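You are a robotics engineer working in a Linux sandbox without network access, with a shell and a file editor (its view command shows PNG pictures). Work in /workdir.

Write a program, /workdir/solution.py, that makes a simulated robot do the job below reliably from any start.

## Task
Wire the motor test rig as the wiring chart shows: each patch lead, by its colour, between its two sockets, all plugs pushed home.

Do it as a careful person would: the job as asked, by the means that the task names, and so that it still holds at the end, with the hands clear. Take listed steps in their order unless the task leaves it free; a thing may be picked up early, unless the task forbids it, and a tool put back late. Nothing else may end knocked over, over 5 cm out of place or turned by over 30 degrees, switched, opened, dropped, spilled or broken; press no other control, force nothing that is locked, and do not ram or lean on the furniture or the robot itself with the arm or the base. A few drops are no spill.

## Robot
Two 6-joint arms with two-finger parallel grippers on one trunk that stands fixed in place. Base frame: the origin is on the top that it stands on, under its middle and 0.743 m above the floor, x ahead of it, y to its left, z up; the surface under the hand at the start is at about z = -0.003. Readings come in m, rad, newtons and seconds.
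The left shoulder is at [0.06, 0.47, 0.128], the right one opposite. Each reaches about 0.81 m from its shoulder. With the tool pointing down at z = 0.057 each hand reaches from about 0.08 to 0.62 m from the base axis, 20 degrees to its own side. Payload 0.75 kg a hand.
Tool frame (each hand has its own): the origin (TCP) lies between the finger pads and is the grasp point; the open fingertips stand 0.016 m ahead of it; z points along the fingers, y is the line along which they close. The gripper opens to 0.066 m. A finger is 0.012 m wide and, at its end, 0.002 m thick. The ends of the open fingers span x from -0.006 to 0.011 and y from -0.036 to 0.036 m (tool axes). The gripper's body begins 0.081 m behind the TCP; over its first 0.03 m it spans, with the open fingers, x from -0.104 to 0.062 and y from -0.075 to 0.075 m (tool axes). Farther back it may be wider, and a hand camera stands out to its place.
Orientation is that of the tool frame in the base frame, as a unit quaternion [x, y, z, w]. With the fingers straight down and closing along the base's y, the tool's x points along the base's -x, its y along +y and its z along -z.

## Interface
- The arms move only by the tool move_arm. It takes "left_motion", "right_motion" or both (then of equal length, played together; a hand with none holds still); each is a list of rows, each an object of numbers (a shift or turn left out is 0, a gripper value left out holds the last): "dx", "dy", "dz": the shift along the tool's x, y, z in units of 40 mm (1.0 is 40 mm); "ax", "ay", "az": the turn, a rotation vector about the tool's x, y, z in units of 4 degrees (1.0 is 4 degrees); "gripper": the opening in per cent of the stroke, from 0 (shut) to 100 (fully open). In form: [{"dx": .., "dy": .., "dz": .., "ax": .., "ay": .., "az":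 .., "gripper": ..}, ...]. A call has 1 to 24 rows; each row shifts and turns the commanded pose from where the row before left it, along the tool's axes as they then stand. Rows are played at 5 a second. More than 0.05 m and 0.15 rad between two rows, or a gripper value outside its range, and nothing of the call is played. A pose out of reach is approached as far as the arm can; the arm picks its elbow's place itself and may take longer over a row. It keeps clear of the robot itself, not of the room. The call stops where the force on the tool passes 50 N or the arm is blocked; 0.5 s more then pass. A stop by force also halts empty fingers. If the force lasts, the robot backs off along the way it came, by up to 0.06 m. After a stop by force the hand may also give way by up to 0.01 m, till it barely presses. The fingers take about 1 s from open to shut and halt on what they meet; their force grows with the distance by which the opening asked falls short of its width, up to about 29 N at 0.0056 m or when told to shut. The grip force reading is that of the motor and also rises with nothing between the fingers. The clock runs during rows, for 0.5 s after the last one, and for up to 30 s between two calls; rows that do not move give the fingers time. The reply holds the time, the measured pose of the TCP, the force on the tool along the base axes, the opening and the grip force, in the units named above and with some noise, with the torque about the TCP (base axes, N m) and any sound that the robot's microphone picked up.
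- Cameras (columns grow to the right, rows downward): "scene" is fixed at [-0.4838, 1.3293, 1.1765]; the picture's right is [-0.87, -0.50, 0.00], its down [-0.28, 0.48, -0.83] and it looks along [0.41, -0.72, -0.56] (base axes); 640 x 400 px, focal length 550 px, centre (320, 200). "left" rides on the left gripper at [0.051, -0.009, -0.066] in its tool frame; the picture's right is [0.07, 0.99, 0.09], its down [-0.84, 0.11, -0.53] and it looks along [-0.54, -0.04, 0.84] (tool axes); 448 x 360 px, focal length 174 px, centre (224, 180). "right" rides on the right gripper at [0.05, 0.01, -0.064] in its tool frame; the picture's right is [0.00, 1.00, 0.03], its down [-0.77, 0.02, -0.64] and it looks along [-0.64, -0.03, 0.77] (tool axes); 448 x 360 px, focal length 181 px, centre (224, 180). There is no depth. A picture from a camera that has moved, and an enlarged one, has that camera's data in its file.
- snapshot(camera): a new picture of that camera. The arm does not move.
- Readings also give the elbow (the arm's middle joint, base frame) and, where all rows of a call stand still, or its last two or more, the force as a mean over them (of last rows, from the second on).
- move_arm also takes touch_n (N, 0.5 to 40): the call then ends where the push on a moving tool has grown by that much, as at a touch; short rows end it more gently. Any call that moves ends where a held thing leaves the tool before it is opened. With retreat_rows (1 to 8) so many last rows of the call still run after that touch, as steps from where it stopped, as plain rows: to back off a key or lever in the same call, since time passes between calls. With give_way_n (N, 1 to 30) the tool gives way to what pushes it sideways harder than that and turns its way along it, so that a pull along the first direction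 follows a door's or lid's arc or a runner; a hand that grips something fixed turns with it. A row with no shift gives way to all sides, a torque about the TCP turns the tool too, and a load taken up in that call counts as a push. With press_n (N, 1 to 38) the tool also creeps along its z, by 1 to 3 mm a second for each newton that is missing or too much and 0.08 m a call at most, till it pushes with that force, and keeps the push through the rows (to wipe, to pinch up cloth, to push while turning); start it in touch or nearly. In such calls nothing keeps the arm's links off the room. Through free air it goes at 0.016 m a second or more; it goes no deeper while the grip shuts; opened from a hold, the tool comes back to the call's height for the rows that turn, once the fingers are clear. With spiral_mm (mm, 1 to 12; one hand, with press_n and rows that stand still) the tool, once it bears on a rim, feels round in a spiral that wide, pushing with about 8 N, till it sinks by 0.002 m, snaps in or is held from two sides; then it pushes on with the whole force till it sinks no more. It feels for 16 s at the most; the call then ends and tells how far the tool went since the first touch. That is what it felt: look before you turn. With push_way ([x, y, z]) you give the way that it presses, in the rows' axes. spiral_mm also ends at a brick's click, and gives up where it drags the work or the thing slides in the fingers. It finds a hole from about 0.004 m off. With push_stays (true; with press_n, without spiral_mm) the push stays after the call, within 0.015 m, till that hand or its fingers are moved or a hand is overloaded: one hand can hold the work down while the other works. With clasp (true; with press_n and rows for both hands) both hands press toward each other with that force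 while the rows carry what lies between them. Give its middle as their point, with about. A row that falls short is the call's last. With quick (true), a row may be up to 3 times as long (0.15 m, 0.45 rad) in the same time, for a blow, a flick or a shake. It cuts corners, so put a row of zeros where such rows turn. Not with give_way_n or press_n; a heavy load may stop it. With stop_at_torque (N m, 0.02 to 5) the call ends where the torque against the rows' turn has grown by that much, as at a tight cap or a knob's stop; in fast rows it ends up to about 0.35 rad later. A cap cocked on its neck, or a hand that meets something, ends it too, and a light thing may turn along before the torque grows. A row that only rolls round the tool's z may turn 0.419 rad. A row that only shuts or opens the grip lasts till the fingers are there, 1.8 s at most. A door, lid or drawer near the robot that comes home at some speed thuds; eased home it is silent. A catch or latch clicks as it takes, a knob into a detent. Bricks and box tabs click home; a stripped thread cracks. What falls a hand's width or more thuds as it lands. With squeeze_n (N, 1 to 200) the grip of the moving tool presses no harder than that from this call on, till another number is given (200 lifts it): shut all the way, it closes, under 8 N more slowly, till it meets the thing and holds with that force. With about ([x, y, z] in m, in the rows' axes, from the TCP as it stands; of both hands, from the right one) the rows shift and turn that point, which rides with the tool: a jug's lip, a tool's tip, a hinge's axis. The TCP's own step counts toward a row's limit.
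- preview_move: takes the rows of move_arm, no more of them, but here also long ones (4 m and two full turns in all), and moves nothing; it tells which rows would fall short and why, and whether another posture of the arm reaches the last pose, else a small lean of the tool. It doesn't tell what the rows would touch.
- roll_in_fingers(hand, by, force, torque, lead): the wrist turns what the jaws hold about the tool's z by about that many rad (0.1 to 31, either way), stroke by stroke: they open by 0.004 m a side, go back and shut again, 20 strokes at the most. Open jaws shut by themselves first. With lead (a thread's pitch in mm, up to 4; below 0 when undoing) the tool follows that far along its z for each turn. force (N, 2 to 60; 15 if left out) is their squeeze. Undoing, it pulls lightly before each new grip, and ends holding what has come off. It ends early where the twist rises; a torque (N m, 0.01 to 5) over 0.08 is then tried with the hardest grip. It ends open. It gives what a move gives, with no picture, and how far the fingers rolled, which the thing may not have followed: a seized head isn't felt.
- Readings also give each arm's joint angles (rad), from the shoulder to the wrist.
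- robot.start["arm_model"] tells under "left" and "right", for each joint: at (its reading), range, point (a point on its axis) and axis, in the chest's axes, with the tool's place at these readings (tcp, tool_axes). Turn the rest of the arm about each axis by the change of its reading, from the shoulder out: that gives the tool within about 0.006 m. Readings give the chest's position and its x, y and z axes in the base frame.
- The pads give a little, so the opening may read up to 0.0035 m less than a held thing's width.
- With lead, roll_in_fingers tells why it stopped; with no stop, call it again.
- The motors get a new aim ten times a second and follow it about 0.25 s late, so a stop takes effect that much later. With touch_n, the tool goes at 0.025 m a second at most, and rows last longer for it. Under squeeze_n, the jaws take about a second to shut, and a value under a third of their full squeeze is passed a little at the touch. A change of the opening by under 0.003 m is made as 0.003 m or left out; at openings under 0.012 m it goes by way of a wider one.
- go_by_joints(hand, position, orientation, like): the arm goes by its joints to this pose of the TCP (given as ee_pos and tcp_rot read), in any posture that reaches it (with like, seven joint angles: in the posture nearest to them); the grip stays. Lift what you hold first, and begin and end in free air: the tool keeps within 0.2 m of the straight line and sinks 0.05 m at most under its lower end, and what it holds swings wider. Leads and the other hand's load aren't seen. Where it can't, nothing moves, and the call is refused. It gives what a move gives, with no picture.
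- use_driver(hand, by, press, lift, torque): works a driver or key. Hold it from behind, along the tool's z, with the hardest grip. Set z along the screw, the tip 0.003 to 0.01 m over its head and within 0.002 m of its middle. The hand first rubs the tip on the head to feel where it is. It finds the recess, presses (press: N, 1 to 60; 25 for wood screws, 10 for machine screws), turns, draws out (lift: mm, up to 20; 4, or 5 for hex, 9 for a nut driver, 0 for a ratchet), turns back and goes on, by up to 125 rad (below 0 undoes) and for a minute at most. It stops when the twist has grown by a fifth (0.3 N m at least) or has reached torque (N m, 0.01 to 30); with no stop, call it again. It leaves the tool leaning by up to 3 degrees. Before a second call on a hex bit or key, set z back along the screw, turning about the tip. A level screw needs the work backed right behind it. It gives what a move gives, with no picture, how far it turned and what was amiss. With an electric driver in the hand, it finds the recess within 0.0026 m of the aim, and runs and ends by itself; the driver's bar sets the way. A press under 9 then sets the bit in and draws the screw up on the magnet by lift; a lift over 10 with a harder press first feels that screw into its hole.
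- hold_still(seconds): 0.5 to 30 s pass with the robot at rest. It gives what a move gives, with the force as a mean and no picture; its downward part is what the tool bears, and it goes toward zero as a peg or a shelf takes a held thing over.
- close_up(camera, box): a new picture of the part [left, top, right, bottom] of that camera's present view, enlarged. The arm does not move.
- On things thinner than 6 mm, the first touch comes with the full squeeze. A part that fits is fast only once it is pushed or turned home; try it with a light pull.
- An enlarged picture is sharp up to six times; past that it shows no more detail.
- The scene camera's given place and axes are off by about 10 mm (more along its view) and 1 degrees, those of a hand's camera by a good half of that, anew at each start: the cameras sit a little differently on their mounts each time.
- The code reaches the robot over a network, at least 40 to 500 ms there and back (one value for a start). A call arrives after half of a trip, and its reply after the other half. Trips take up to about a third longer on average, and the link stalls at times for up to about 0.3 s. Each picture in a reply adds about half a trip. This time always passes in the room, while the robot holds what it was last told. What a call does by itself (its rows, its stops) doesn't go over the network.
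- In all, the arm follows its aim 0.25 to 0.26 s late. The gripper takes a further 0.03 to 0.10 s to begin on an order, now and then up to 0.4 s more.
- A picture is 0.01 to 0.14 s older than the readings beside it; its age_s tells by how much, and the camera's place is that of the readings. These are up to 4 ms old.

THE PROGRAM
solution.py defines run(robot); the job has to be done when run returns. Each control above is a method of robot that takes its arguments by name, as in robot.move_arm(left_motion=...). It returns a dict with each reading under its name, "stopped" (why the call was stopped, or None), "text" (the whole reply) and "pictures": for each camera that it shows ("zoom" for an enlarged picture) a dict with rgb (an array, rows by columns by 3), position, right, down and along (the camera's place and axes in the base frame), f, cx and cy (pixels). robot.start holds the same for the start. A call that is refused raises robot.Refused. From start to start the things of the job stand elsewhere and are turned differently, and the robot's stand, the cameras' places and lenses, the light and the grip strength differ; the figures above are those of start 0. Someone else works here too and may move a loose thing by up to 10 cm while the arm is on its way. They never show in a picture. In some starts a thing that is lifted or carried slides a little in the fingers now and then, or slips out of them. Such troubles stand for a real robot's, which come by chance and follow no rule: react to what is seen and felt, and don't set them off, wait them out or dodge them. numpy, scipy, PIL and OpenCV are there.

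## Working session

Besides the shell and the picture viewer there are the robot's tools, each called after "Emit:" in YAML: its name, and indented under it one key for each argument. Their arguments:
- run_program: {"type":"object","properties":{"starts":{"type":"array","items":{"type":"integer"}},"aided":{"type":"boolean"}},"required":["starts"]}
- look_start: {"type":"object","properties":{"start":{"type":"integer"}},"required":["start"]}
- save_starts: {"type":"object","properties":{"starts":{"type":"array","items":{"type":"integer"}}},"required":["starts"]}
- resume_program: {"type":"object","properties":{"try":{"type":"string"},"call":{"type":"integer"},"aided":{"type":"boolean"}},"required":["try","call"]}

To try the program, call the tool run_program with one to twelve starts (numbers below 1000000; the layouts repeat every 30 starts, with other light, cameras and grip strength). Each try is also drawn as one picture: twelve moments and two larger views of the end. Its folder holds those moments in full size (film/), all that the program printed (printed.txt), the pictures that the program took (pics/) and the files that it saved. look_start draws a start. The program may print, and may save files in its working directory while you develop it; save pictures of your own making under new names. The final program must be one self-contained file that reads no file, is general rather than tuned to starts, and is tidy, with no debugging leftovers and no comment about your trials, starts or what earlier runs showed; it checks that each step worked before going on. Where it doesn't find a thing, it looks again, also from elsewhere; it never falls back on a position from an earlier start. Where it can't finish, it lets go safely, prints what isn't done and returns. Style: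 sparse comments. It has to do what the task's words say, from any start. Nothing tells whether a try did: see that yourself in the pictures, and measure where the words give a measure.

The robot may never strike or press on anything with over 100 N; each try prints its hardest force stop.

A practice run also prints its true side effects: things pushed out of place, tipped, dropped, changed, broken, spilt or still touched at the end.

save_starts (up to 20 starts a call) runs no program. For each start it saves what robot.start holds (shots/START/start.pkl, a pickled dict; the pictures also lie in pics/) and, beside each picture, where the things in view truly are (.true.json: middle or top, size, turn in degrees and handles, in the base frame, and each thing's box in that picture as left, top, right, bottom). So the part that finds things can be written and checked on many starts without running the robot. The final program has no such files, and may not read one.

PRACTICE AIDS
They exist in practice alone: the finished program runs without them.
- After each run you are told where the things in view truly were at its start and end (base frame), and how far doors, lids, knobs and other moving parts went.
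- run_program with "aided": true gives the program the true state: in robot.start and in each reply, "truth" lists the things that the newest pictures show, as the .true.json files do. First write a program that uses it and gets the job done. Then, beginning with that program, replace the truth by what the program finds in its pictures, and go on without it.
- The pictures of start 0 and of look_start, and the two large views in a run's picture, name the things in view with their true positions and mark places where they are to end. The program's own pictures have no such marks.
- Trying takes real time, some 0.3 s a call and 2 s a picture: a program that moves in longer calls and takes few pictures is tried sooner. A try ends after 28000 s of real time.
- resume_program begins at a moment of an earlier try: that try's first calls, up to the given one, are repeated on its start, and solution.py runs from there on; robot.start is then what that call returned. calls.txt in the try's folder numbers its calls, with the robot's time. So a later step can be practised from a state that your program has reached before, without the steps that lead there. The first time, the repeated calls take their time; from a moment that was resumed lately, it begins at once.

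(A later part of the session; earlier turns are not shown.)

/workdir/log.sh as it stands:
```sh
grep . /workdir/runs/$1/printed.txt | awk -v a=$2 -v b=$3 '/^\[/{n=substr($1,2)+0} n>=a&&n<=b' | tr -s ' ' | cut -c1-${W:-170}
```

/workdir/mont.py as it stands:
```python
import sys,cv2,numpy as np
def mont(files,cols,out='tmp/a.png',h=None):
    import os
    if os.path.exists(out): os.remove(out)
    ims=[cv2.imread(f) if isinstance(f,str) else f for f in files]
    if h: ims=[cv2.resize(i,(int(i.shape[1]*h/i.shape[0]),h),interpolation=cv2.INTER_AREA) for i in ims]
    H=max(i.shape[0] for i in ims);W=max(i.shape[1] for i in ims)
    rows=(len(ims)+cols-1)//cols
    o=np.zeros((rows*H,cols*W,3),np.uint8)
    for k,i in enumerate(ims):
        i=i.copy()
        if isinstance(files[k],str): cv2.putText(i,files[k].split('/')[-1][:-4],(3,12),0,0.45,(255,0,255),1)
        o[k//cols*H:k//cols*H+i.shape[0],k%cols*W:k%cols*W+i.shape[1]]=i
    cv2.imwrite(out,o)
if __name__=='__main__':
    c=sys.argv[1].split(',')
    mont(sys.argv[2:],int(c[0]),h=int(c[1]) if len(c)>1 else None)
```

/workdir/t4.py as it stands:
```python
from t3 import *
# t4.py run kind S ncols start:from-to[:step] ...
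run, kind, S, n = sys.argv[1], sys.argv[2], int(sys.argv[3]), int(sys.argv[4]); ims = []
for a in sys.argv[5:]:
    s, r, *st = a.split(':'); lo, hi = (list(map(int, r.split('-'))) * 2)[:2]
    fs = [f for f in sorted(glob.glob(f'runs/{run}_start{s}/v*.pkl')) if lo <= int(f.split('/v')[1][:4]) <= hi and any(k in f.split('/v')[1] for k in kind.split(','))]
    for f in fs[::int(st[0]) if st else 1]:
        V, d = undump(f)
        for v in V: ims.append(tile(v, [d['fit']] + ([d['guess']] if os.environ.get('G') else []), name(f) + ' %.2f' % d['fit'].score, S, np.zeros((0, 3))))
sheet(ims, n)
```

View /workdir/tmp/a.png

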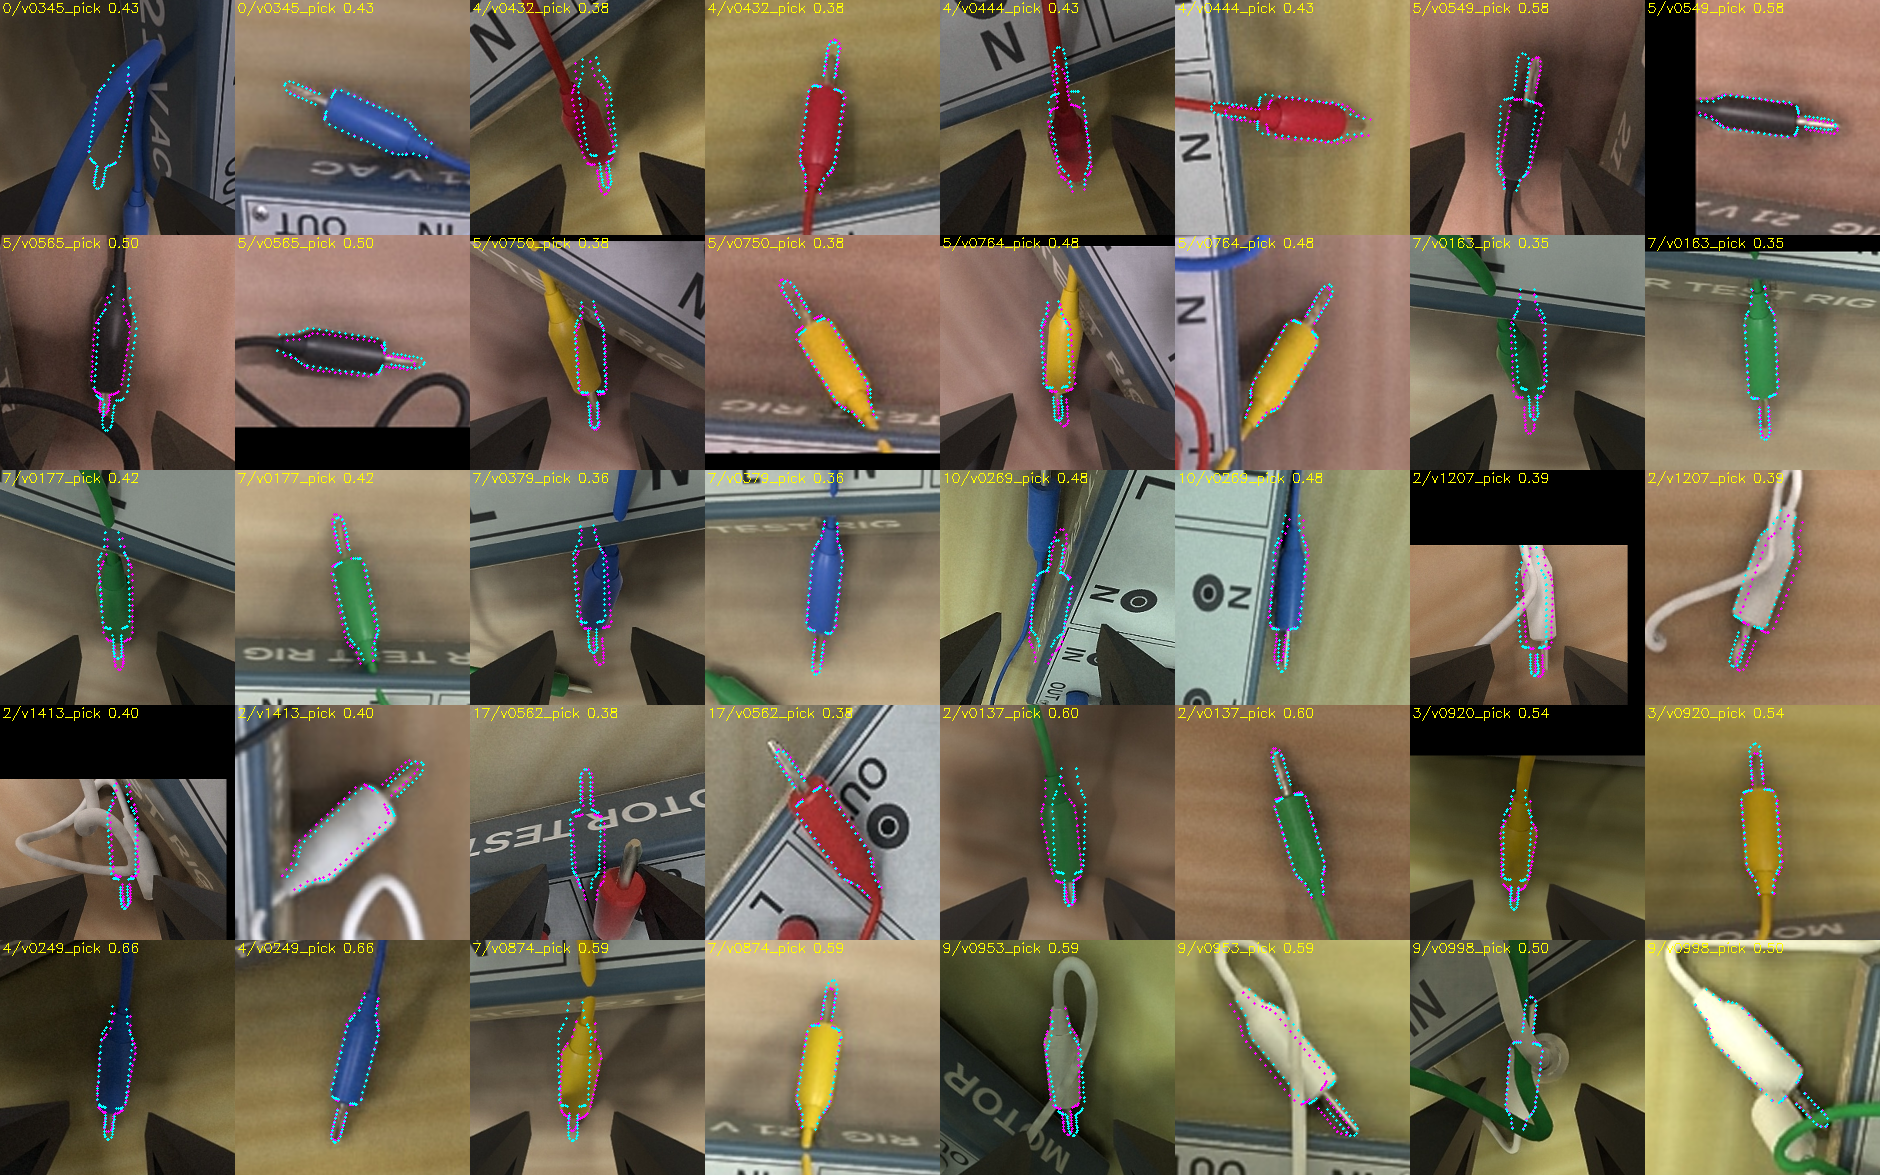

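```bash
cd /workdir && for d in runs/03[012]_*; do grep -E 'pushed|upright|RESEAT|REPLUG' $d/printed.txt | tr -s ' ' | awk -v d=$d '/pushed/{p=$0; next} /RESEAT|REPLUG/{next} /upright/{ if ($6=="None" || $7>1.4) printf "%s | %s | %s\n", substr(d,6), p, $0; p=""}' | grep pushed; done | cut -c1-130; echo; sh log.sh 032_start3 1105 1222 | grep -v survey | cut -c1-140
```

```text
032_start10 | [690 1216s] pushed True [-0.6 -0.6 1.7] | [695 1220s] upright 0 2 h 1.6 0.81
032_start10 | [988 1712s] pushed False [ 0.4 -0.3 -3.5] | [995 1725s] upright 7 1 h 2.3 0.77
032_start10 | [1009 1752s] pushed True [ 0.4 -0.4 1.8] | [1014 1757s] upright 7 2 h 1.7 0.65
032_start10 | [1119 1923s] pushed False [ 0.2 -1. -1.9] | [1126 1936s] upright 7 1 h 2.3 0.76
032_start10 | [1155 1988s] pushed True [ 0.3 -0.6 1.1] | [1161 1992s] upright 7 2 h 2.0 0.57
032_start10 | [1294 2228s] pushed False [ 0.9 -0.1 -0.7] | [1301 2242s] upright 7 1 h 2.6 0.75
032_start2 | [1115 1842s] pushed False [ 0.4 -2.3 9.1] | [1219 2011s] upright 5 1 h 2.5 0.72
032_start2 | [1386 2301s] pushed True [-0.3 -0.2 -1.5] | [1392 2305s] upright 7 2 None None
032_start3 | [1134 2101s] pushed False [-4.2 6.6 -1.7] | [1141 2114s] upright 7 1 None None
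032_start4 | [344 636s] pushed True [-1. -0.6 0.3] | [349 641s] upright 4 2 h 1.6 0.77
032_start5 | [925 1563s] pushed False [ 1. 0.6 15.6] | [933 1578s] upright 7 1 None None
032_start9 | [870 1388s] pushed True [-0.2 -0.4 -0.5] | [876 1393s] upright 7 2 h 1.7 0.56

[1108 2060s] unsettled [0.1 1.2 1.1]
[1113 2064s] reg right FAIL
[1114 2064s] held enter right face [13.5 1.1 27. ] beta 33.1 wy 0.007 score 0.48
[1114 2064s] strays 52 5 [ 5. 1. 14.]
[1120 2075s] dip [ 0. -0.6 3.1] [ 1.9 0.4 -0.9] False
[1124 2077s] reg right FAIL
[1125 2077s] held enter right face [15.5 0.6 27.4] beta 34.7 wy 0.004 score 0.45
[1125 2077s] strays 11 0 [-8. 9. 17.]
[1127 2083s] dip [0.4 0.5 1.5] [ 1.9 -0.3 -2.1] True
[1134 2101s] pushed False [-4.2 6.6 -1.7]
[1141 2114s] upright 7 1 None None
[1143 2119s] upright 7 1 None None
[1145 2126s] upright 7 1 None None
[1145 2126s] PLUG_IN 7 white
[1147 2129s] pick left white [0.177 0.023 0.006] [-0.41 -0.91 -0.03] 0.66 tilt -0 beta -99 along -0.0040
[1150 2138s] fit pick white [0.177 0.022 0.006] [-0.43 -0.9 -0.03] 0.67 moved [-0. -0.3 -0.1]
[1154 2145s] shut left 0.0115 20.6
[1159 2156s] trailed [ 0.158 0.032 -0.001]
[1160 2156s] held meet left face [-0.2 -0.2 10. ] beta -104.5 wy 0.001 score 0.74
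[1160 2156s] pass options 1054 cost -0.68 white [0.199 0.003 0.168] [-0.4 0.82 -0.41] 0.74
[1163 2168s] held meet left face [-0.3 0.2 10. ] beta -107.6 wy -0.015 score 0.76
[1167 2178s] held meet left face [-1. -0. 10.9] beta -106.9 wy -0.019 score 0.70
[1172 2186s] shut right 0.0115 21.2
[1176 2189s] held hand_over right face [ 7.3 -0.4 29.9] beta 17.9 wy 0.000 score 0.75
[1185 2212s] reg right FAIL
[1185 2212s] held enter right face [ 8.8 0.4 31.4] beta 15.2 wy 0.012 score 0.47
[1185 2212s] strays 79 8 [-7. 6. 12.]
[1190 2217s] reg right FAIL
[1190 2217s] held enter right face [ 8.9 0.1 31.2] beta 16.1 wy 0.000 score 0.47
[1190 2217s] strays 70 7 [-6. 6. 12.]
[1195 2227s] dip [-0.2 -0.4 1.6] [ 0.9 0.4 -1.1] False
[1199 2228s] reg right FAIL
[1199 2228s] held enter right face [ 9.2 -0.4 31.1] beta 18.5 wy -0.013 score 0.45
[1199 2228s] strays 52 8 [-6. 4. 12.]
[1203 2237s] dip [0.6 0.1 2.8] [ 1.5 1.3 -0.6] False
[1207 2238s] reg right FAIL
[1207 2238s] held enter right face [ 8.7 -0.4 31.3] beta 16.7 wy -0.005 score 0.44
[1207 2238s] TROUBLE the plug isn't seen in the right hand ['connect', 'plug_in', 'enter', 'measure']
white lead: the plug isn't seen in the right hand
[1214 2261s] laid [ 0.175 -0.107 -0.001]
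[1218 2269s] PLUG_IN 7 white
[1220 2273s] pick right white [ 0.147 -0.16 0.005] [ 0.81 -0.58 0.06] 0.55 tilt -1 beta -99 along -0.0040
[1222 2279s] ! stopped in row 3 (right hand): the force on the tool passed its limit at 65 N (the readings are from after the stop); the com
[1222 2281s] TROUBLE the right arm was stopped: stopped in row 3 (right hand): the force on the tool passed its limit at 65 N (the readings 
white lead: the right arm was stopped: stopped in row 3 (right hand): the force on the tool passed its limit at 65 N (the readings are from 
```

```bash
cd /workdir && sh log.sh 032_start2 470 506 | cut -c1-100; sh log.sh 032_start2 1215 1328 | cut -c1-100 | grep -E "upright [25]|RESEAT|pushed|shut"; sh log.sh 032_start2 1620 1714 | cut -c1-100 | grep -E "upright [25]|RESEAT|pushed|shut"; echo; sh log.sh 032_start5 900 937 | cut -c1-120; echo;  sh log.sh 032_start9 345 449 | cut -c1-120 | grep -v unsettled
```

```text
[473 802s] dip [-0.1 -0. 1.8] [ 1.9 -0.4 -2.1] True
[479 815s] pushed False [-0.2 0.1 -9.3]
[486 826s] reg left [-0.5 2.5 -0.4]
[486 826s] upright 2 1 h -1.1 0.48
[488 830s] reg left [0.3 2.4 0. ]
[488 830s] upright 2 1 h 14.0 0.81
[490 834s] reg left [-0.2 2.7 -0.2]
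[490 834s] upright 2 1 h -1.1 0.49
[490 834s] RESEAT 2
[495 843s] shut left 0.0061 33.1
[500 853s] ! None ['heard: snap']
[501 857s] pushed True [-3.9 0.6 3.8]
[506 861s] reg left [ 0.5 2.6 -0.2]
[506 861s] reg right [0.2 2.8 0.3]
[506 861s] upright 2 2 h 1.4 0.76
[506 861s] PLUG_IN 9 black
[1219 2011s] upright 5 1 h 2.5 0.72
[1222 2019s] upright 5 1 h 2.9 0.7
[1226 2027s] upright 5 1 h 2.5 0.77
[1238 2044s] upright 2 1 h 2.8 0.82
[1240 2046s] upright 2 1 h 2.7 0.87
[1242 2050s] upright 2 1 h 2.9 0.84
[1252 2061s] upright 2 1 h 2.7 0.8
[1254 2066s] upright 2 1 h 2.7 0.83
[1256 2069s] upright 2 1 h 2.7 0.83
[1256 2069s] RESEAT 2
[1266 2083s] shut left 0.0074 32.8
[1286 2118s] upright 2 1 h 0.6 0.75
[1288 2123s] upright 2 1 h 0.8 0.74
[1290 2129s] upright 2 1 h 0.6 0.78
[1294 2136s] upright 5 1 h 2.7 0.82
[1297 2143s] upright 5 1 h 2.9 0.7
[1299 2149s] upright 5 1 h -1.0 0.59
[1299 2149s] RESEAT 5
[1304 2158s] shut right 0.0083 33.0
[1314 2181s] pushed False [-2.6 1.4 -2.8]
[1321 2192s] upright 5 1 h -1.2 0.68
[1324 2199s] upright 5 1 h -0.8 0.63
[1328 2206s] upright 5 1 h -1.4 0.68
[1621 2671s] upright 5 1 h 0.3 0.58
[1623 2676s] upright 5 1 h -0.8 0.72
[1637 2701s] upright 2 1 h 2.0 0.7
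[1639 2704s] upright 2 1 h 2.0 0.63
[1641 2709s] upright 2 1 h 1.8 0.84
[1653 2724s] upright 2 1 h 1.9 0.71
[1655 2727s] upright 2 1 h 2.0 0.74
[1657 2731s] upright 2 1 h 1.8 0.8
[1657 2731s] RESEAT 2
[1662 2740s] shut left 0.0075 32.9
[1671 2761s] pushed False [-1.3 0. -2.3]
[1678 2771s] upright 2 1 h 0.5 0.65
[1680 2775s] upright 2 1 h 0.8 0.72
[1683 2782s] upright 2 1 h 0.3 0.79
[1688 2791s] upright 5 1 h 1.4 0.59
[1702 2811s] upright 2 1 h 0.7 0.68

[904 1526s] held enter right face [ 6.4 0.2 30.3] beta 17.9 wy 0.012 score 0.56
[907 1529s] held enter right face [ 8.9 0.9 31.6] beta 17.0 wy 0.033 score 0.49
[915 1540s] dip [ 0.1 -0.2 1.8] [ 1.5 -0.5 -2.3] True
[925 1563s] pushed False [ 1. 0.6 15.6]
[933 1578s] upright 7 1 None None
[935 1582s] upright 7 1 None None
[937 1587s] upright 7 1 None None
[937 1587s] PLUG_IN 7 white

[348 601s] held enter left face [ 6.6 0.5 29.5] beta 16.0 wy 0.003 score 0.72
[348 601s] strays 453 240 [ 6. 2. 11.]
[348 601s] SWEEP [ 0.937 0.348 -0. ]
[359 615s] held enter left face [ 6.7 0.5 29.6] beta 16.5 wy 0.006 score 0.67
[359 615s] strays 430 32 [9. 4. 9.]
[359 615s] SWEEP [ 0.948 0.318 -0. ]
[370 630s] held enter left face [ 6.6 0.4 29.3] beta 16.6 wy 0.004 score 0.67
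[370 630s] strays 382 10 [9. 4. 8.]
[376 638s] dip [0.2 0.4 3. ] [ 1.8 1. -0.1] False
[379 639s] held enter left face [ 7.1 0.4 29.4] beta 18.4 wy 0.006 score 0.65
[379 639s] strays 457 12 [9. 4. 9.]
[382 644s] dip [ 0.2 -0.3 2.2] [ 1.7 0.5 -0.3] False
[385 645s] held enter left face [ 7.6 0.4 29. ] beta 20.3 wy 0.008 score 0.64
[385 645s] strays 431 12 [9. 4. 9.]
[391 653s] dip [0.2 0.7 2.3] [ 2.3 -0.4 0. ] False
[394 654s] held enter left face [ 8. 0.3 28.9] beta 21.2 wy 0.001 score 0.64
[394 654s] strays 450 12 [9. 4. 9.]
[398 660s] dip [-0.4 0. 2.9] [ 1.7 0.6 -0.2] False
[401 661s] held enter left face [ 7.9 0.5 29. ] beta 20.8 wy 0.001 score 0.67
[401 661s] strays 413 12 [9. 4. 9.]
[403 665s] dip [-0.1 0.1 3.6] [ 2.3 -0.6 -0.1] False
[406 666s] held enter left face [ 8.1 0.5 28.4] beta 22.8 wy 0.002 score 0.64
[406 666s] strays 618 124 [8. 4. 8.]
[406 666s] SWEEP [ 0.967 0.256 -0. ]
[417 680s] held enter left face [ 9. 0.4 28.6] beta 24.2 wy -0.001 score 0.65
[417 680s] strays 390 24 [9. 5. 9.]
[417 680s] SWEEP [ 0.946 0.323 -0. ]
[427 694s] held enter left face [ 9.6 0.4 28.4] beta 26.4 wy 0.002 score 0.65
[427 694s] strays 364 0 [10. 5. 9.]
[430 699s] dip [-0.6 -0.5 1.4] [ 1. 0.6 -0.4] False
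[433 700s] reg right [ 0.4 0.8 -0.5]
[433 700s] held enter left face [ 9.8 0.2 28.1] beta 28.9 wy 0.005 score 0.65
[433 700s] strays 350 0 [10. 5. 9.]
[439 708s] dip [1.3 0.6 1.9] [4.5 1.5 0.4] False
[442 709s] held enter left face [ 9.7 0.3 27.8] beta 27.6 wy 0.000 score 0.71
[442 709s] strays 343 0 [10. 5. 9.]
[448 717s] dip [-1.5 1.2 2.8] [0.8 2.1 0.3] False
[449 718s] TROUBLE the pin didn't find its socket ['wire', 'connect', 'plug_in', 'enter']
red lead: the pin didn't find its socket
```

```bash
cd /workdir && ./py t4.py 032 upright 300 6 2:506 2:1219-1226 2:1238-1242 2:1286-1290 2:1321-1324 2:1637-1641 4:349; cp tmp/a.png tmp/b.png; python3 mont.py 3 runs/032_start3/d1223_trouble.jpg runs/032_start17/d0491_trouble.jpg runs/032_start17/d0674_trouble.jpg runs/032_start0/d0381_trouble.jpg runs/032_start7/d0939_trouble.jpg runs/032_start3/d0695_trouble.jpg; grep -E "^ *(122[0-3])\b" runs/032_start3/calls.txt | cut -c1-300; sh log.sh 032_start17 477 490 | cut -c1-150;  sh log.sh 032_start3 684 694 | cut -c1-150; sh log.sh 032_start6 279 288 | cut -c1-150; grep -h "TROUBLE the.*stopped" runs/032*/printed.txt | sed -e 's/the right arm was stopped: stopped in//; s/the left arm was stopped: stopped in//; s/the force on the tool passed its limit//; s/(the readings[^[]*//' | cut -c1-190
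```

```text
1220 2273.1 s close_up
1221 2279.4 s move_arm
1222 2280.9 s move_arm
1223 2281.3 s close_up
[477 962s] PLUG_IN 2 red
[479 966s] survey [ 0.175 -0.076 0.003] ['red [ 0.17 -0.074 0.004] [-0.89 -0.44 0.08] 0.63']
[479 966s] pick right red [ 0.17 -0.074 0.004] [-0.89 -0.44 0.08] 0.63 tilt 1 beta -110 along -0.0040
[482 975s] fit pick red [ 0.169 -0.076 0.017] [-0.75 -0.3 -0.6 ] 0.59 moved [1.4 0. 5.2]
[489 988s] unsettled [-1.7 3.1 10.6]
[490 988s] ! stopped in row 7 (right hand): the force on the tool passed its limit at 62 N (the readings are from after the stop); the commanded pose 
[490 990s] TROUBLE the right arm was stopped: stopped in row 7 (right hand): the force on the tool passed its limit at 62 N (the readings are from af 
red lead: the right arm was stopped: stopped in row 7 (right hand): the force on the tool passed its limit at 62 N (the readings are from after the st
[684 1251s] upright 9 2 h -0.9 0.71
[684 1251s] PLUG_IN 5 black
[689 1266s] survey [ 0.119 -0.049 0.006] ['black [ 0.165 -0.078 0.005] [-0.8 -0.59 0.08] 0.63']
[689 1266s] pick left black [ 0.165 -0.078 0.005] [-0.8 -0.59 0.08] 0.63 tilt 1 beta -98 along -0.0040
[694 1280s] fit pick black [ 0.165 -0.079 0.007] [-0.76 -0.6 -0.25] 0.58 moved [ 0.1 -0.4 -1.7]
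[694 1280s] TROUBLE the left arm doesn't reach there ['connect', 'plug_in', 'pick', 'line']
black lead: the left arm doesn't reach there
[279 524s] reg left [-0.2 1.1 0.7]
[279 524s] upright 11 2 h 0.3 0.79
[279 524s] PLUG_IN 4 blue
[283 533s] survey [ 0.196 0. -0.003] ['blue [ 0.262 -0.041 -0.002] [-0.67 -0.74 0.03] 0.71']
[283 533s] pick left blue [ 0.262 -0.041 -0.002] [-0.67 -0.74 0.03] 0.71 tilt 8 beta -106 along -0.0040
[288 543s] fit pick blue [ 0.26 -0.042 0.008] [-0.48 -0.68 -0.56] 0.69 moved [-0.6 0.2 4.2]
[288 543s] TROUBLE the left arm doesn't reach there ['connect', 'plug_in', 'pick', 'line']
blue lead: the left arm doesn't reach there
[380 703s] TROUBLE  row 5 (right hand):  at 120 N ['carry', 'travel', 'follow', 'play']
[490 990s] TROUBLE  row 7 (right hand):  at 62 N ['pick', 'line', 'follow', 'play']
[511 1037s] TROUBLE  row 7 (right hand): the held thing left the tool; the commanded pose is now the measured one ['carry', 'travel', 'follow', 'play']
[673 1374s] TROUBLE  row 2 (right hand):  at 50 N ['park', 'travel', 'follow', 'play']
[676 1377s] TROUBLE  row 4 (right hand):  at 50 N ['face', 'travel', 'follow', 'play']
[678 1379s] TROUBLE  row 6 (right hand):  at 50 N ['park', 'travel', 'follow', 'play']
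[1273 2098s] TROUBLE  row 1 (left hand):  at 50 N ['reseat', 'push_home', 'rock', 'play']
[734 1368s] TROUBLE  row 4 (right hand):  at 50 N ['carry', 'travel', 'follow', 'play']
[1222 2281s] TROUBLE  row 3 (right hand):  at 65 N ['pick', 'line', 'follow', 'play']
[1233 2302s] TROUBLE  row 3 (right hand):  at 60 N ['pick', 'line', 'follow', 'play']
[1244 2324s] TROUBLE  row 3 (right hand):  at 60 N ['pick', 'line', 'follow', 'play']
[1255 2346s] TROUBLE  row 3 (right hand):  at 60 N ['pick', 'line', 'follow', 'play']
[1266 2368s] TROUBLE  row 3 (right hand):  at 61 N ['pick', 'line', 'follow', 'play']
[1277 2391s] TROUBLE  row 3 (right hand):  at 60 N ['pick', 'line', 'follow', 'play']
[325 613s] TROUBLE  row 5 (right hand): the held thing left the tool; the commanded pose is now the measured one ['carry', 'travel', 'follow', 'play']
[202 440s] TROUBLE  row 5 (left hand):  at 50 N ['carry', 'travel', 'follow', 'play']
[938 1755s] TROUBLE  row 4 (left hand): the arm was blocked; the commanded pose is now the measured one ['lay_down', 'travel', 'follow', 'play']
```

View /workdir/tmp/b.png

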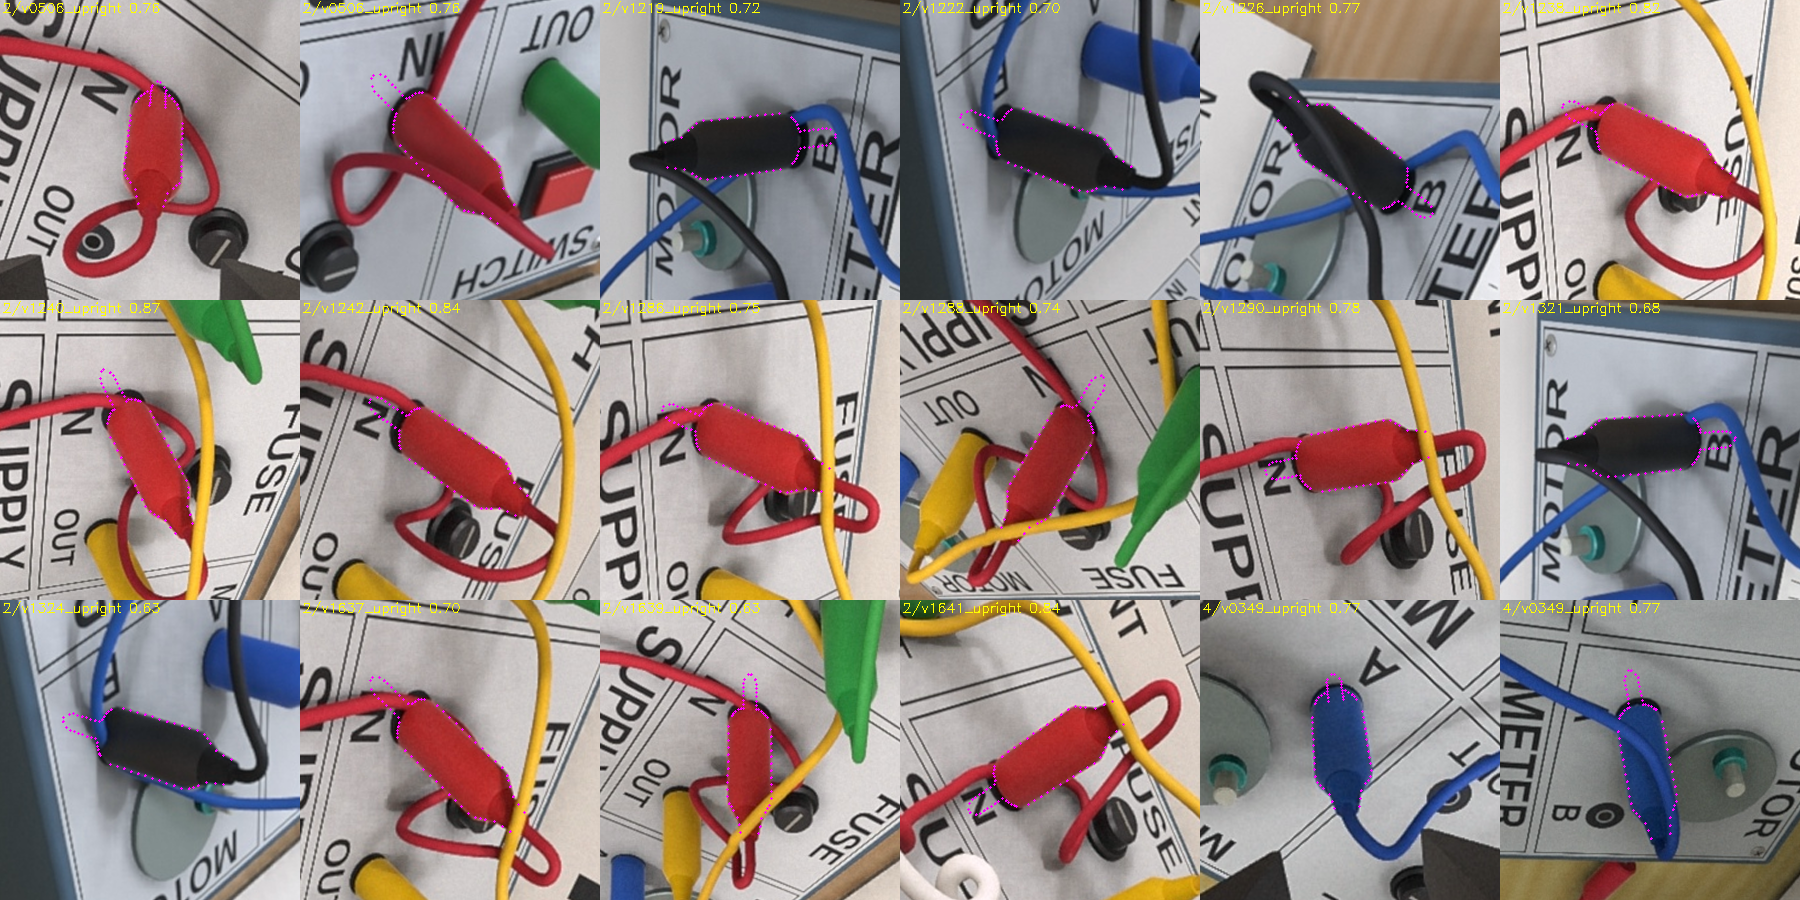

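View /workdir/tmp/a.png

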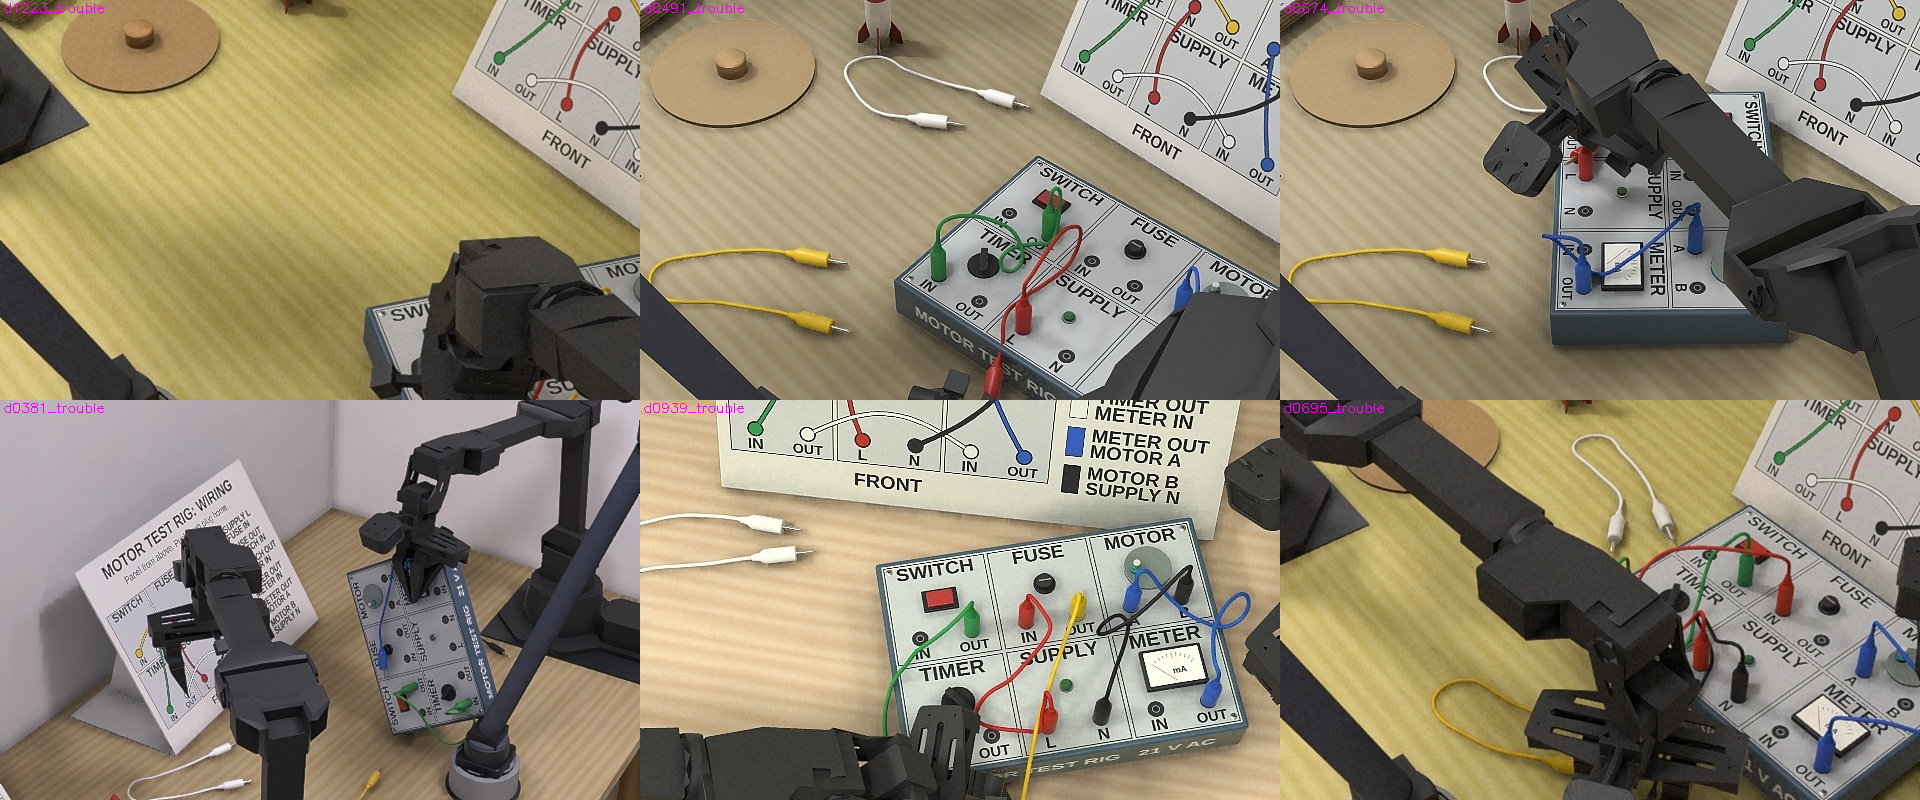

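```bash
cd /workdir && cat > t5.py <<'EOF'
import glob, re, sys, numpy as np
np.set_printoptions(precision=1, suppress=True, linewidth=170)
rows = []; pushes = []
for f in sorted(glob.glob(f'runs/{sys.argv[1]}*/printed.txt')):
    n = 0
    for l in open(f):
        if 'PLUG_IN' in l or 'REPLUG' in l: n = 0; k = int(l.split()[3])
        if 'held enter' in l: side = 'left' in l
        if '  dip' in l:
            v = [float(x) for x in re.findall(r'-?\d+\.\d*', l.split('dip')[1])]; rows.append(v + ['True' in l, n, side, k]); n += 1; c0 = int(l[1:].split()[0])
        if 'pushed True' in l and n: pushes.append((f.split('start')[1].split('/')[0], int(l[1:].split()[0]) - c0 - 1)); n = 0
A = np.array(rows)
print(len(A), 'first ok', A[A[:, 7] == 0, 6].mean(), 'n first', (A[:, 7] == 0).sum())
for side in (0, 1):
    for ok in (0, 1):
        B = A[(A[:, 8] == side) & (A[:, 6] == ok)]
        if len(B): print('left' if side else 'right', ok, len(B), 'start', B[:, :3].mean(0), 'end', B[:, 3:6].mean(0), 'drift', (B[:, 3:6] - B[:, :3]).mean(0), (B[:, 3:6] - B[:, :3]).std(0))
print(np.histogram(A[:, 5], np.arange(-9, 2, 0.5)))
import collections
d = collections.defaultdict(list)
for s, n in pushes: d[s].append(n)
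for s in d: print(s, d[s])
EOF
python3 t5.py 032; sh log.sh 032_start7 896 945 | cut -c1-140 | grep -v unsettled; sh log.sh 032_start7 405 423 | cut -c1-140 | grep -v TROUBLE; sh log.sh 032_start1 758 770 | cut -c1-140 | grep -v TROUBLE
```

```text
265 first ok 0.5954198473282443 n first 131
right 0 65 start [ 0.2 -0.1  2.6] end [ 2.1 -0.1 -0.4] drift [ 1.9 -0.  -3. ] [0.7 0.5 0.8]
right 1 84 start [-0.1  0.1  2.4] end [-0.1  0.2 -4. ] drift [ 0.1  0.1 -6.5] [0.7 0.4 1.1]
left 0 72 start [0.1 0.1 2.8] end [ 2.   0.2 -0.3] drift [ 1.9  0.1 -3.1] [0.7 0.6 0.8]
left 1 44 start [-0.3  0.1  2.6] end [ 0.  -0.1 -3.6] drift [ 0.3 -0.2 -6.2] [0.6 0.6 0.9]
(array([ 0,  0,  0,  0,  0,  1,  0,  3, 18, 38, 38, 10,  6, 13,  3,  8, 33, 69, 23,  1,  0]), array([-9. , -8.5, -8. , -7.5, -7. , -6.5, -6. , -5.5, -5. , -4.5, -4. , -3.5, -3. , -2.5, -2. , -1.5, -1. , -0.5,  0. ,  0.5,  1. ,  1.5]))
0 [3, 3, 3]
1 [2, 2, 3, 3, 2, 2, 2, 2, 2, 2, 2, 3]
10 [4, 3, 4, 4, 3, 3, 4, 3, 2, 4, 29, 45, 4, 4]
11 [3, 2, 4, 4, 4, 4, 4, 4, 4, 3, 4, 5]
17 [3, 3, 4, 3, 3]
2 [4, 3, 3, 3, 3, 27, 3, 4, 3, 3, 3, 3, 3, 3, 4]
3 [5, 4, 4, 4, 4, 4, 5, 4, 4, 4]
4 [4, 4, 5, 4, 4, 4, 5, 4, 4, 4, 3, 4, 4]
5 [3, 2, 3, 3, 2, 2, 2, 3, 4, 4, 4, 2, 2, 4]
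6 [5, 5, 5]
7 [6, 6, 5, 5, 5, 6, 5, 5, 7, 5, 5, 5]
9 [4, 3, 3, 4, 2, 4, 3, 3, 3, 2, 3, 5, 3]
[896 1676s] PLUG_IN 0 yellow
[898 1679s] survey [ 0.205 -0.066 0.005] ['yellow [ 0.207 -0.079 0.006] [-0.73 0.67 -0.12] 0.59']
[898 1679s] pick right yellow [ 0.207 -0.079 0.006] [-0.73 0.67 -0.12] 0.59 tilt -1 beta -100 along -0.0040
[902 1689s] fit pick yellow [ 0.207 -0.08 0.012] [-0.65 0.64 -0.41] 0.73 moved [ 0.8 -1.4 2.8]
[906 1695s] shut right 0.0111 32.9
[908 1697s] held meet right face [-1.1 -0. 11. ] beta -102.0 wy -0.007 score 0.70
[908 1697s] pass options 1040 cost -0.73 yellow [ 0.36 -0.019 0.192] [-0.29 -0.64 -0.71] 0.70
[910 1703s] held meet right face [-0.9 0.1 10.4] beta -103.0 wy -0.005 score 0.83
[913 1710s] held meet right face [-0.8 -0.2 10.4] beta -99.8 wy -0.006 score 0.78
[918 1717s] shut left 0.0116 32.6
[922 1720s] held hand_over left face [ 6.8 -0.3 29. ] beta 18.9 wy -0.005 score 0.76
[931 1740s] reg left FAIL
[932 1740s] reg right FAIL
[932 1740s] TROUBLE the rig isn't seen where it was ['connect', 'plug_in', 'enter', 'socket_views']
yellow lead: the rig isn't seen where it was
[938 1753s] ! stopped in row 4 (left hand): the arm was blocked; the commanded pose is now the measured one []
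[938 1755s] TROUBLE the left arm was stopped: stopped in row 4 (left hand): the arm was blocked; the commanded pose is now the measured one 
[945 1768s] REPLUG 3
[408 801s] unsettled [ 0.6 6.7 -1.9]
[409 802s] shut left 0.0124 33.3
[411 805s] held meet left face [ 5.5 -0.5 8.7] beta -50.6 wy -0.059 score 0.59
[411 805s] pass options 0 cost 9.00 blue [ 0.353 -0.01 0.14 ] [-0.51 0.11 -0.85] 0.59
[417 812s] held meet left face [ 5.6 -0.5 8.6] beta -50.4 wy -0.059 score 0.63
[417 812s] pass options 0 cost 9.00 blue [0.207 0.02 0.196] [ 0.11 0.01 -0.99] 0.63
[423 819s] held meet left face [ 5.6 -0.5 8.6] beta -50.1 wy -0.055 score 0.60
[423 819s] pass options 0 cost 9.00 blue [ 0.183 -0.09 0.198] [ 0.91 -0.32 -0.26] 0.60
blue lead: no free way for the left arm
[759 1307s] shut left 0.0129 25.3
[761 1309s] held meet left face [ 7.5 -0.3 16.9] beta 75.9 wy 0.018 score 0.69
[761 1309s] pass options 250 cost -0.54 white [ 0.197 -0.069 0.189] [ 0.94 0.33 -0. ] 0.69
[764 1317s] held meet left face [ 8. 0.1 15.9] beta 77.5 wy 0.005 score 0.66
[770 1323s] held meet left face [ 8.1 0.1 15.6] beta 77.9 wy 0.004 score 0.66
[770 1323s] pass options 337 cost -0.72 white [ 0.264 -0.08 0.191] [-0.63 0.67 -0.39] 0.66
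```

```bash
cd /workdir && cat >> t5.py <<'EOF'
for lo in np.arange(-1.2, 1.2, 0.3):
    B = A[(A[:, 0] >= lo) & (A[:, 0] < lo + 0.3)]; print('%.1f' % lo, len(B), '%.2f' % B[:, 6].mean() if len(B) else '', end=' | ')
print()
for lo in np.arange(0.5, 4.5, 0.7):
    B = A[(A[:, 2] >= lo) & (A[:, 2] < lo + 0.7)]; print('%.1f' % lo, len(B), '%.2f' % B[:, 6].mean() if len(B) else '', end=' | ')
EOF
python3 t5.py 032 | tail -2; echo; grep -c "reg.*FAIL" runs/032*/printed.txt; ls runs/032_start7/pics | tail -3; grep -n "reg.*FAIL" runs/032_start{1,10,11,2,4,5,7,9}/printed.txt | sed -e 's/runs.032_start//; s/.printed.txt:[0-9]*//; s/ FAIL//; s/  reg//' | tr '\n' ' '; cat runs/032_start7/pics/$(ls runs/032_start7/pics | grep json | tail -1)
```

```text
-1.2 8 0.62 | -0.9 27 0.63 | -0.6 49 0.63 | -0.3 58 0.66 | 0.0 47 0.40 | 0.3 53 0.28 | 0.6 8 0.00 | 0.9 6 0.00 | 
0.5 1 1.00 | 1.2 46 0.61 | 1.9 75 0.49 | 2.6 86 0.48 | 3.3 55 0.35 | 4.0 1 1.00 | 
runs/032_start0/printed.txt:16
runs/032_start1/printed.txt:0
runs/032_start10/printed.txt:7
runs/032_start11/printed.txt:9
runs/032_start17/printed.txt:0
runs/032_start2/printed.txt:12
runs/032_start3/printed.txt:14
runs/032_start4/printed.txt:3
runs/032_start5/printed.txt:15
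runs/032_start6/printed.txt:4
runs/032_start7/printed.txt:2
runs/032_start9/printed.txt:3
992_right.png
993_zoom.json
993_zoom.png
10:[955 1658s]  right 10:[963 1670s]  right 10:[1021 1768s]  right 10:[1129 1938s]  right 10:[1255 2147s]  right 10:[1265 2164s]  right 10:[1304 2245s]  right 11:[246 504s]  right 11:[250 507s]  right 11:[537 1023s]  right 11:[538 1023s]  left 11:[866 1565s]  right 11:[872 1570s]  right 11:[940 1680s]  right 11:[949 1693s]  right 11:[959 1707s]  right 2:[739 1217s]  left 2:[1006 1666s]  right 2:[1017 1680s]  right 2:[1081 1788s]  right 2:[1094 1803s]  right 2:[1167 1933s]  right 2:[1176 1944s]  right 2:[1189 1960s]  right 2:[1501 2493s]  left 2:[1563 2584s]  right 2:[1573 2597s]  right 2:[1587 2617s]  right 4:[474 885s]  right 4:[475 885s]  left 4:[1281 2344s]  right 5:[247 439s]  right 5:[253 445s]  right 5:[1098 1833s]  right 5:[1121 1857s]  right 5:[1130 1866s]  right 5:[1136 1872s]  right 5:[1143 1879s]  right 5:[1150 1886s]  right 5:[1231 2014s]  right 5:[1237 2020s]  right 5:[1251 2038s]  right 5:[1266 2053s]  right 5:[1271 2058s]  right 5:[1279 2066s]  right 5:[1286 2072s]  right 7:[931 1740s]  left 7:[932 1740s]  right 9:[920 1480s]  left 9:[933 1495s]  left 9:[1189 1914s]  right {"position": [-0.0596, -0.0692, 0.9862], "right": [0.1092, -0.994, 0.0], "down": [-0.9141, -0.1004, -0.3928], "along": [0.3904, 0.0429, -0.9196], "f": 1256.0, "cx": 342.9, "cy": 251.4, "age_s": 0.124}
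```

```bash
cd /workdir && ls runs/032_start7/pics | grep -E "^9(2[89]|3[012])_.*png" | tr '\n' ' '; python3 mont.py 4 runs/032_start7/pics/931_*.png runs/032_start7/pics/932_*.png runs/032_start11/pics/537_*.png runs/032_start11/pics/538_*.png runs/032_start10/pics/1021_*.png runs/032_start4/pics/474_*.png runs/032_start4/pics/475_*.png runs/032_start5/pics/247_*.png runs/032_start5/pics/1121_*.png runs/032_start2/pics/1167_*.png runs/032_start3/pics/1113_*.png runs/032_start11/pics/866_*.png
```

```text
929_zoom.png [ WARN:0@0.011] global loadsave.cpp:275 findDecoder imread_('runs/032_start7/pics/931_*.png'): can't open/read file: check file path/integrity
[ WARN:0@0.011] global loadsave.cpp:275 findDecoder imread_('runs/032_start7/pics/932_*.png'): can't open/read file: check file path/integrity
[ WARN:0@0.018] global loadsave.cpp:275 findDecoder imread_('runs/032_start11/pics/538_*.png'): can't open/read file: check file path/integrity
[ WARN:0@0.018] global loadsave.cpp:275 findDecoder imread_('runs/032_start10/pics/1021_*.png'): can't open/read file: check file path/integrity
[ WARN:0@0.018] global loadsave.cpp:275 findDecoder imread_('runs/032_start4/pics/474_*.png'): can't open/read file: check file path/integrity
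[ WARN:0@0.023] global loadsave.cpp:275 findDecoder imread_('runs/032_start5/pics/247_*.png'): can't open/read file: check file path/integrity
[ WARN:0@0.023] global loadsave.cpp:275 findDecoder imread_('runs/032_start5/pics/1121_*.png'): can't open/read file: check file path/integrity
[ WARN:0@0.023] global loadsave.cpp:275 findDecoder imread_('runs/032_start2/pics/1167_*.png'): can't open/read file: check file path/integrity
[ WARN:0@0.023] global loadsave.cpp:275 findDecoder imread_('runs/032_start3/pics/1113_*.png'): can't open/read file: check file path/integrity
[ WARN:0@0.023] global loadsave.cpp:275 findDecoder imread_('runs/032_start11/pics/866_*.png'): can't open/read file: check file path/integrity
Traceback (most recent call last):
  File "/workdir/mont.py", line 17, in <module>
    mont(sys.argv[2:],int(c[0]),h=int(c[1]) if len(c)>1 else None)
    ~~~~^^^^^^^^^^^^^^^^^^^^^^^^^^^^^^^^^^^^^^^^^^^^^^^^^^^^^^^^^^
  File "/workdir/mont.py", line 7, in mont
    H=max(i.shape[0] for i in ims);W=max(i.shape[1] for i in ims)
  File "/workdir/mont.py", line 7, in <genexpr>
    H=max(i.shape[0] for i in ims);W=max(i.shape[1] for i in ims)
          ^^^^^^^
AttributeError: 'NoneType' object has no attribute 'shape'
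```

View /workdir/tmp/a.png

```text
The path /workdir/tmp/a.png does not exist. Please provide a valid path.
```

```bash
cd /workdir && cat > t6.py <<'EOF'
from t3 import *
import re
def pic(run, call):
    calls = [l.split() for l in open(run + '/calls.txt') if l.strip()]
    k = sum(1 for c in calls if c[0].isdigit() and int(c[0]) <= call and c[-1] in ('snapshot', 'close_up'))
    fs = sorted(glob.glob(run + '/pics/*.png'), key=lambda f: int(os.path.basename(f).split('_')[0])); fs = [f for f in fs if int(os.path.basename(f).split('_')[0]) > 0]
    return fs[k - 1]
if __name__ == '__main__':
    fs = [pic('runs/%s_start%s' % (sys.argv[1], a.split(':')[0]), int(a.split(':')[1])) for a in sys.argv[3:]]; mont(fs, int(sys.argv[2]))
EOF
./py t6.py 032 4 7:929 7:931 7:930 7:932 11:535 11:537 11:536 11:538 10:1020 10:1021 5:247 5:1121
```

```text
(no output)
```

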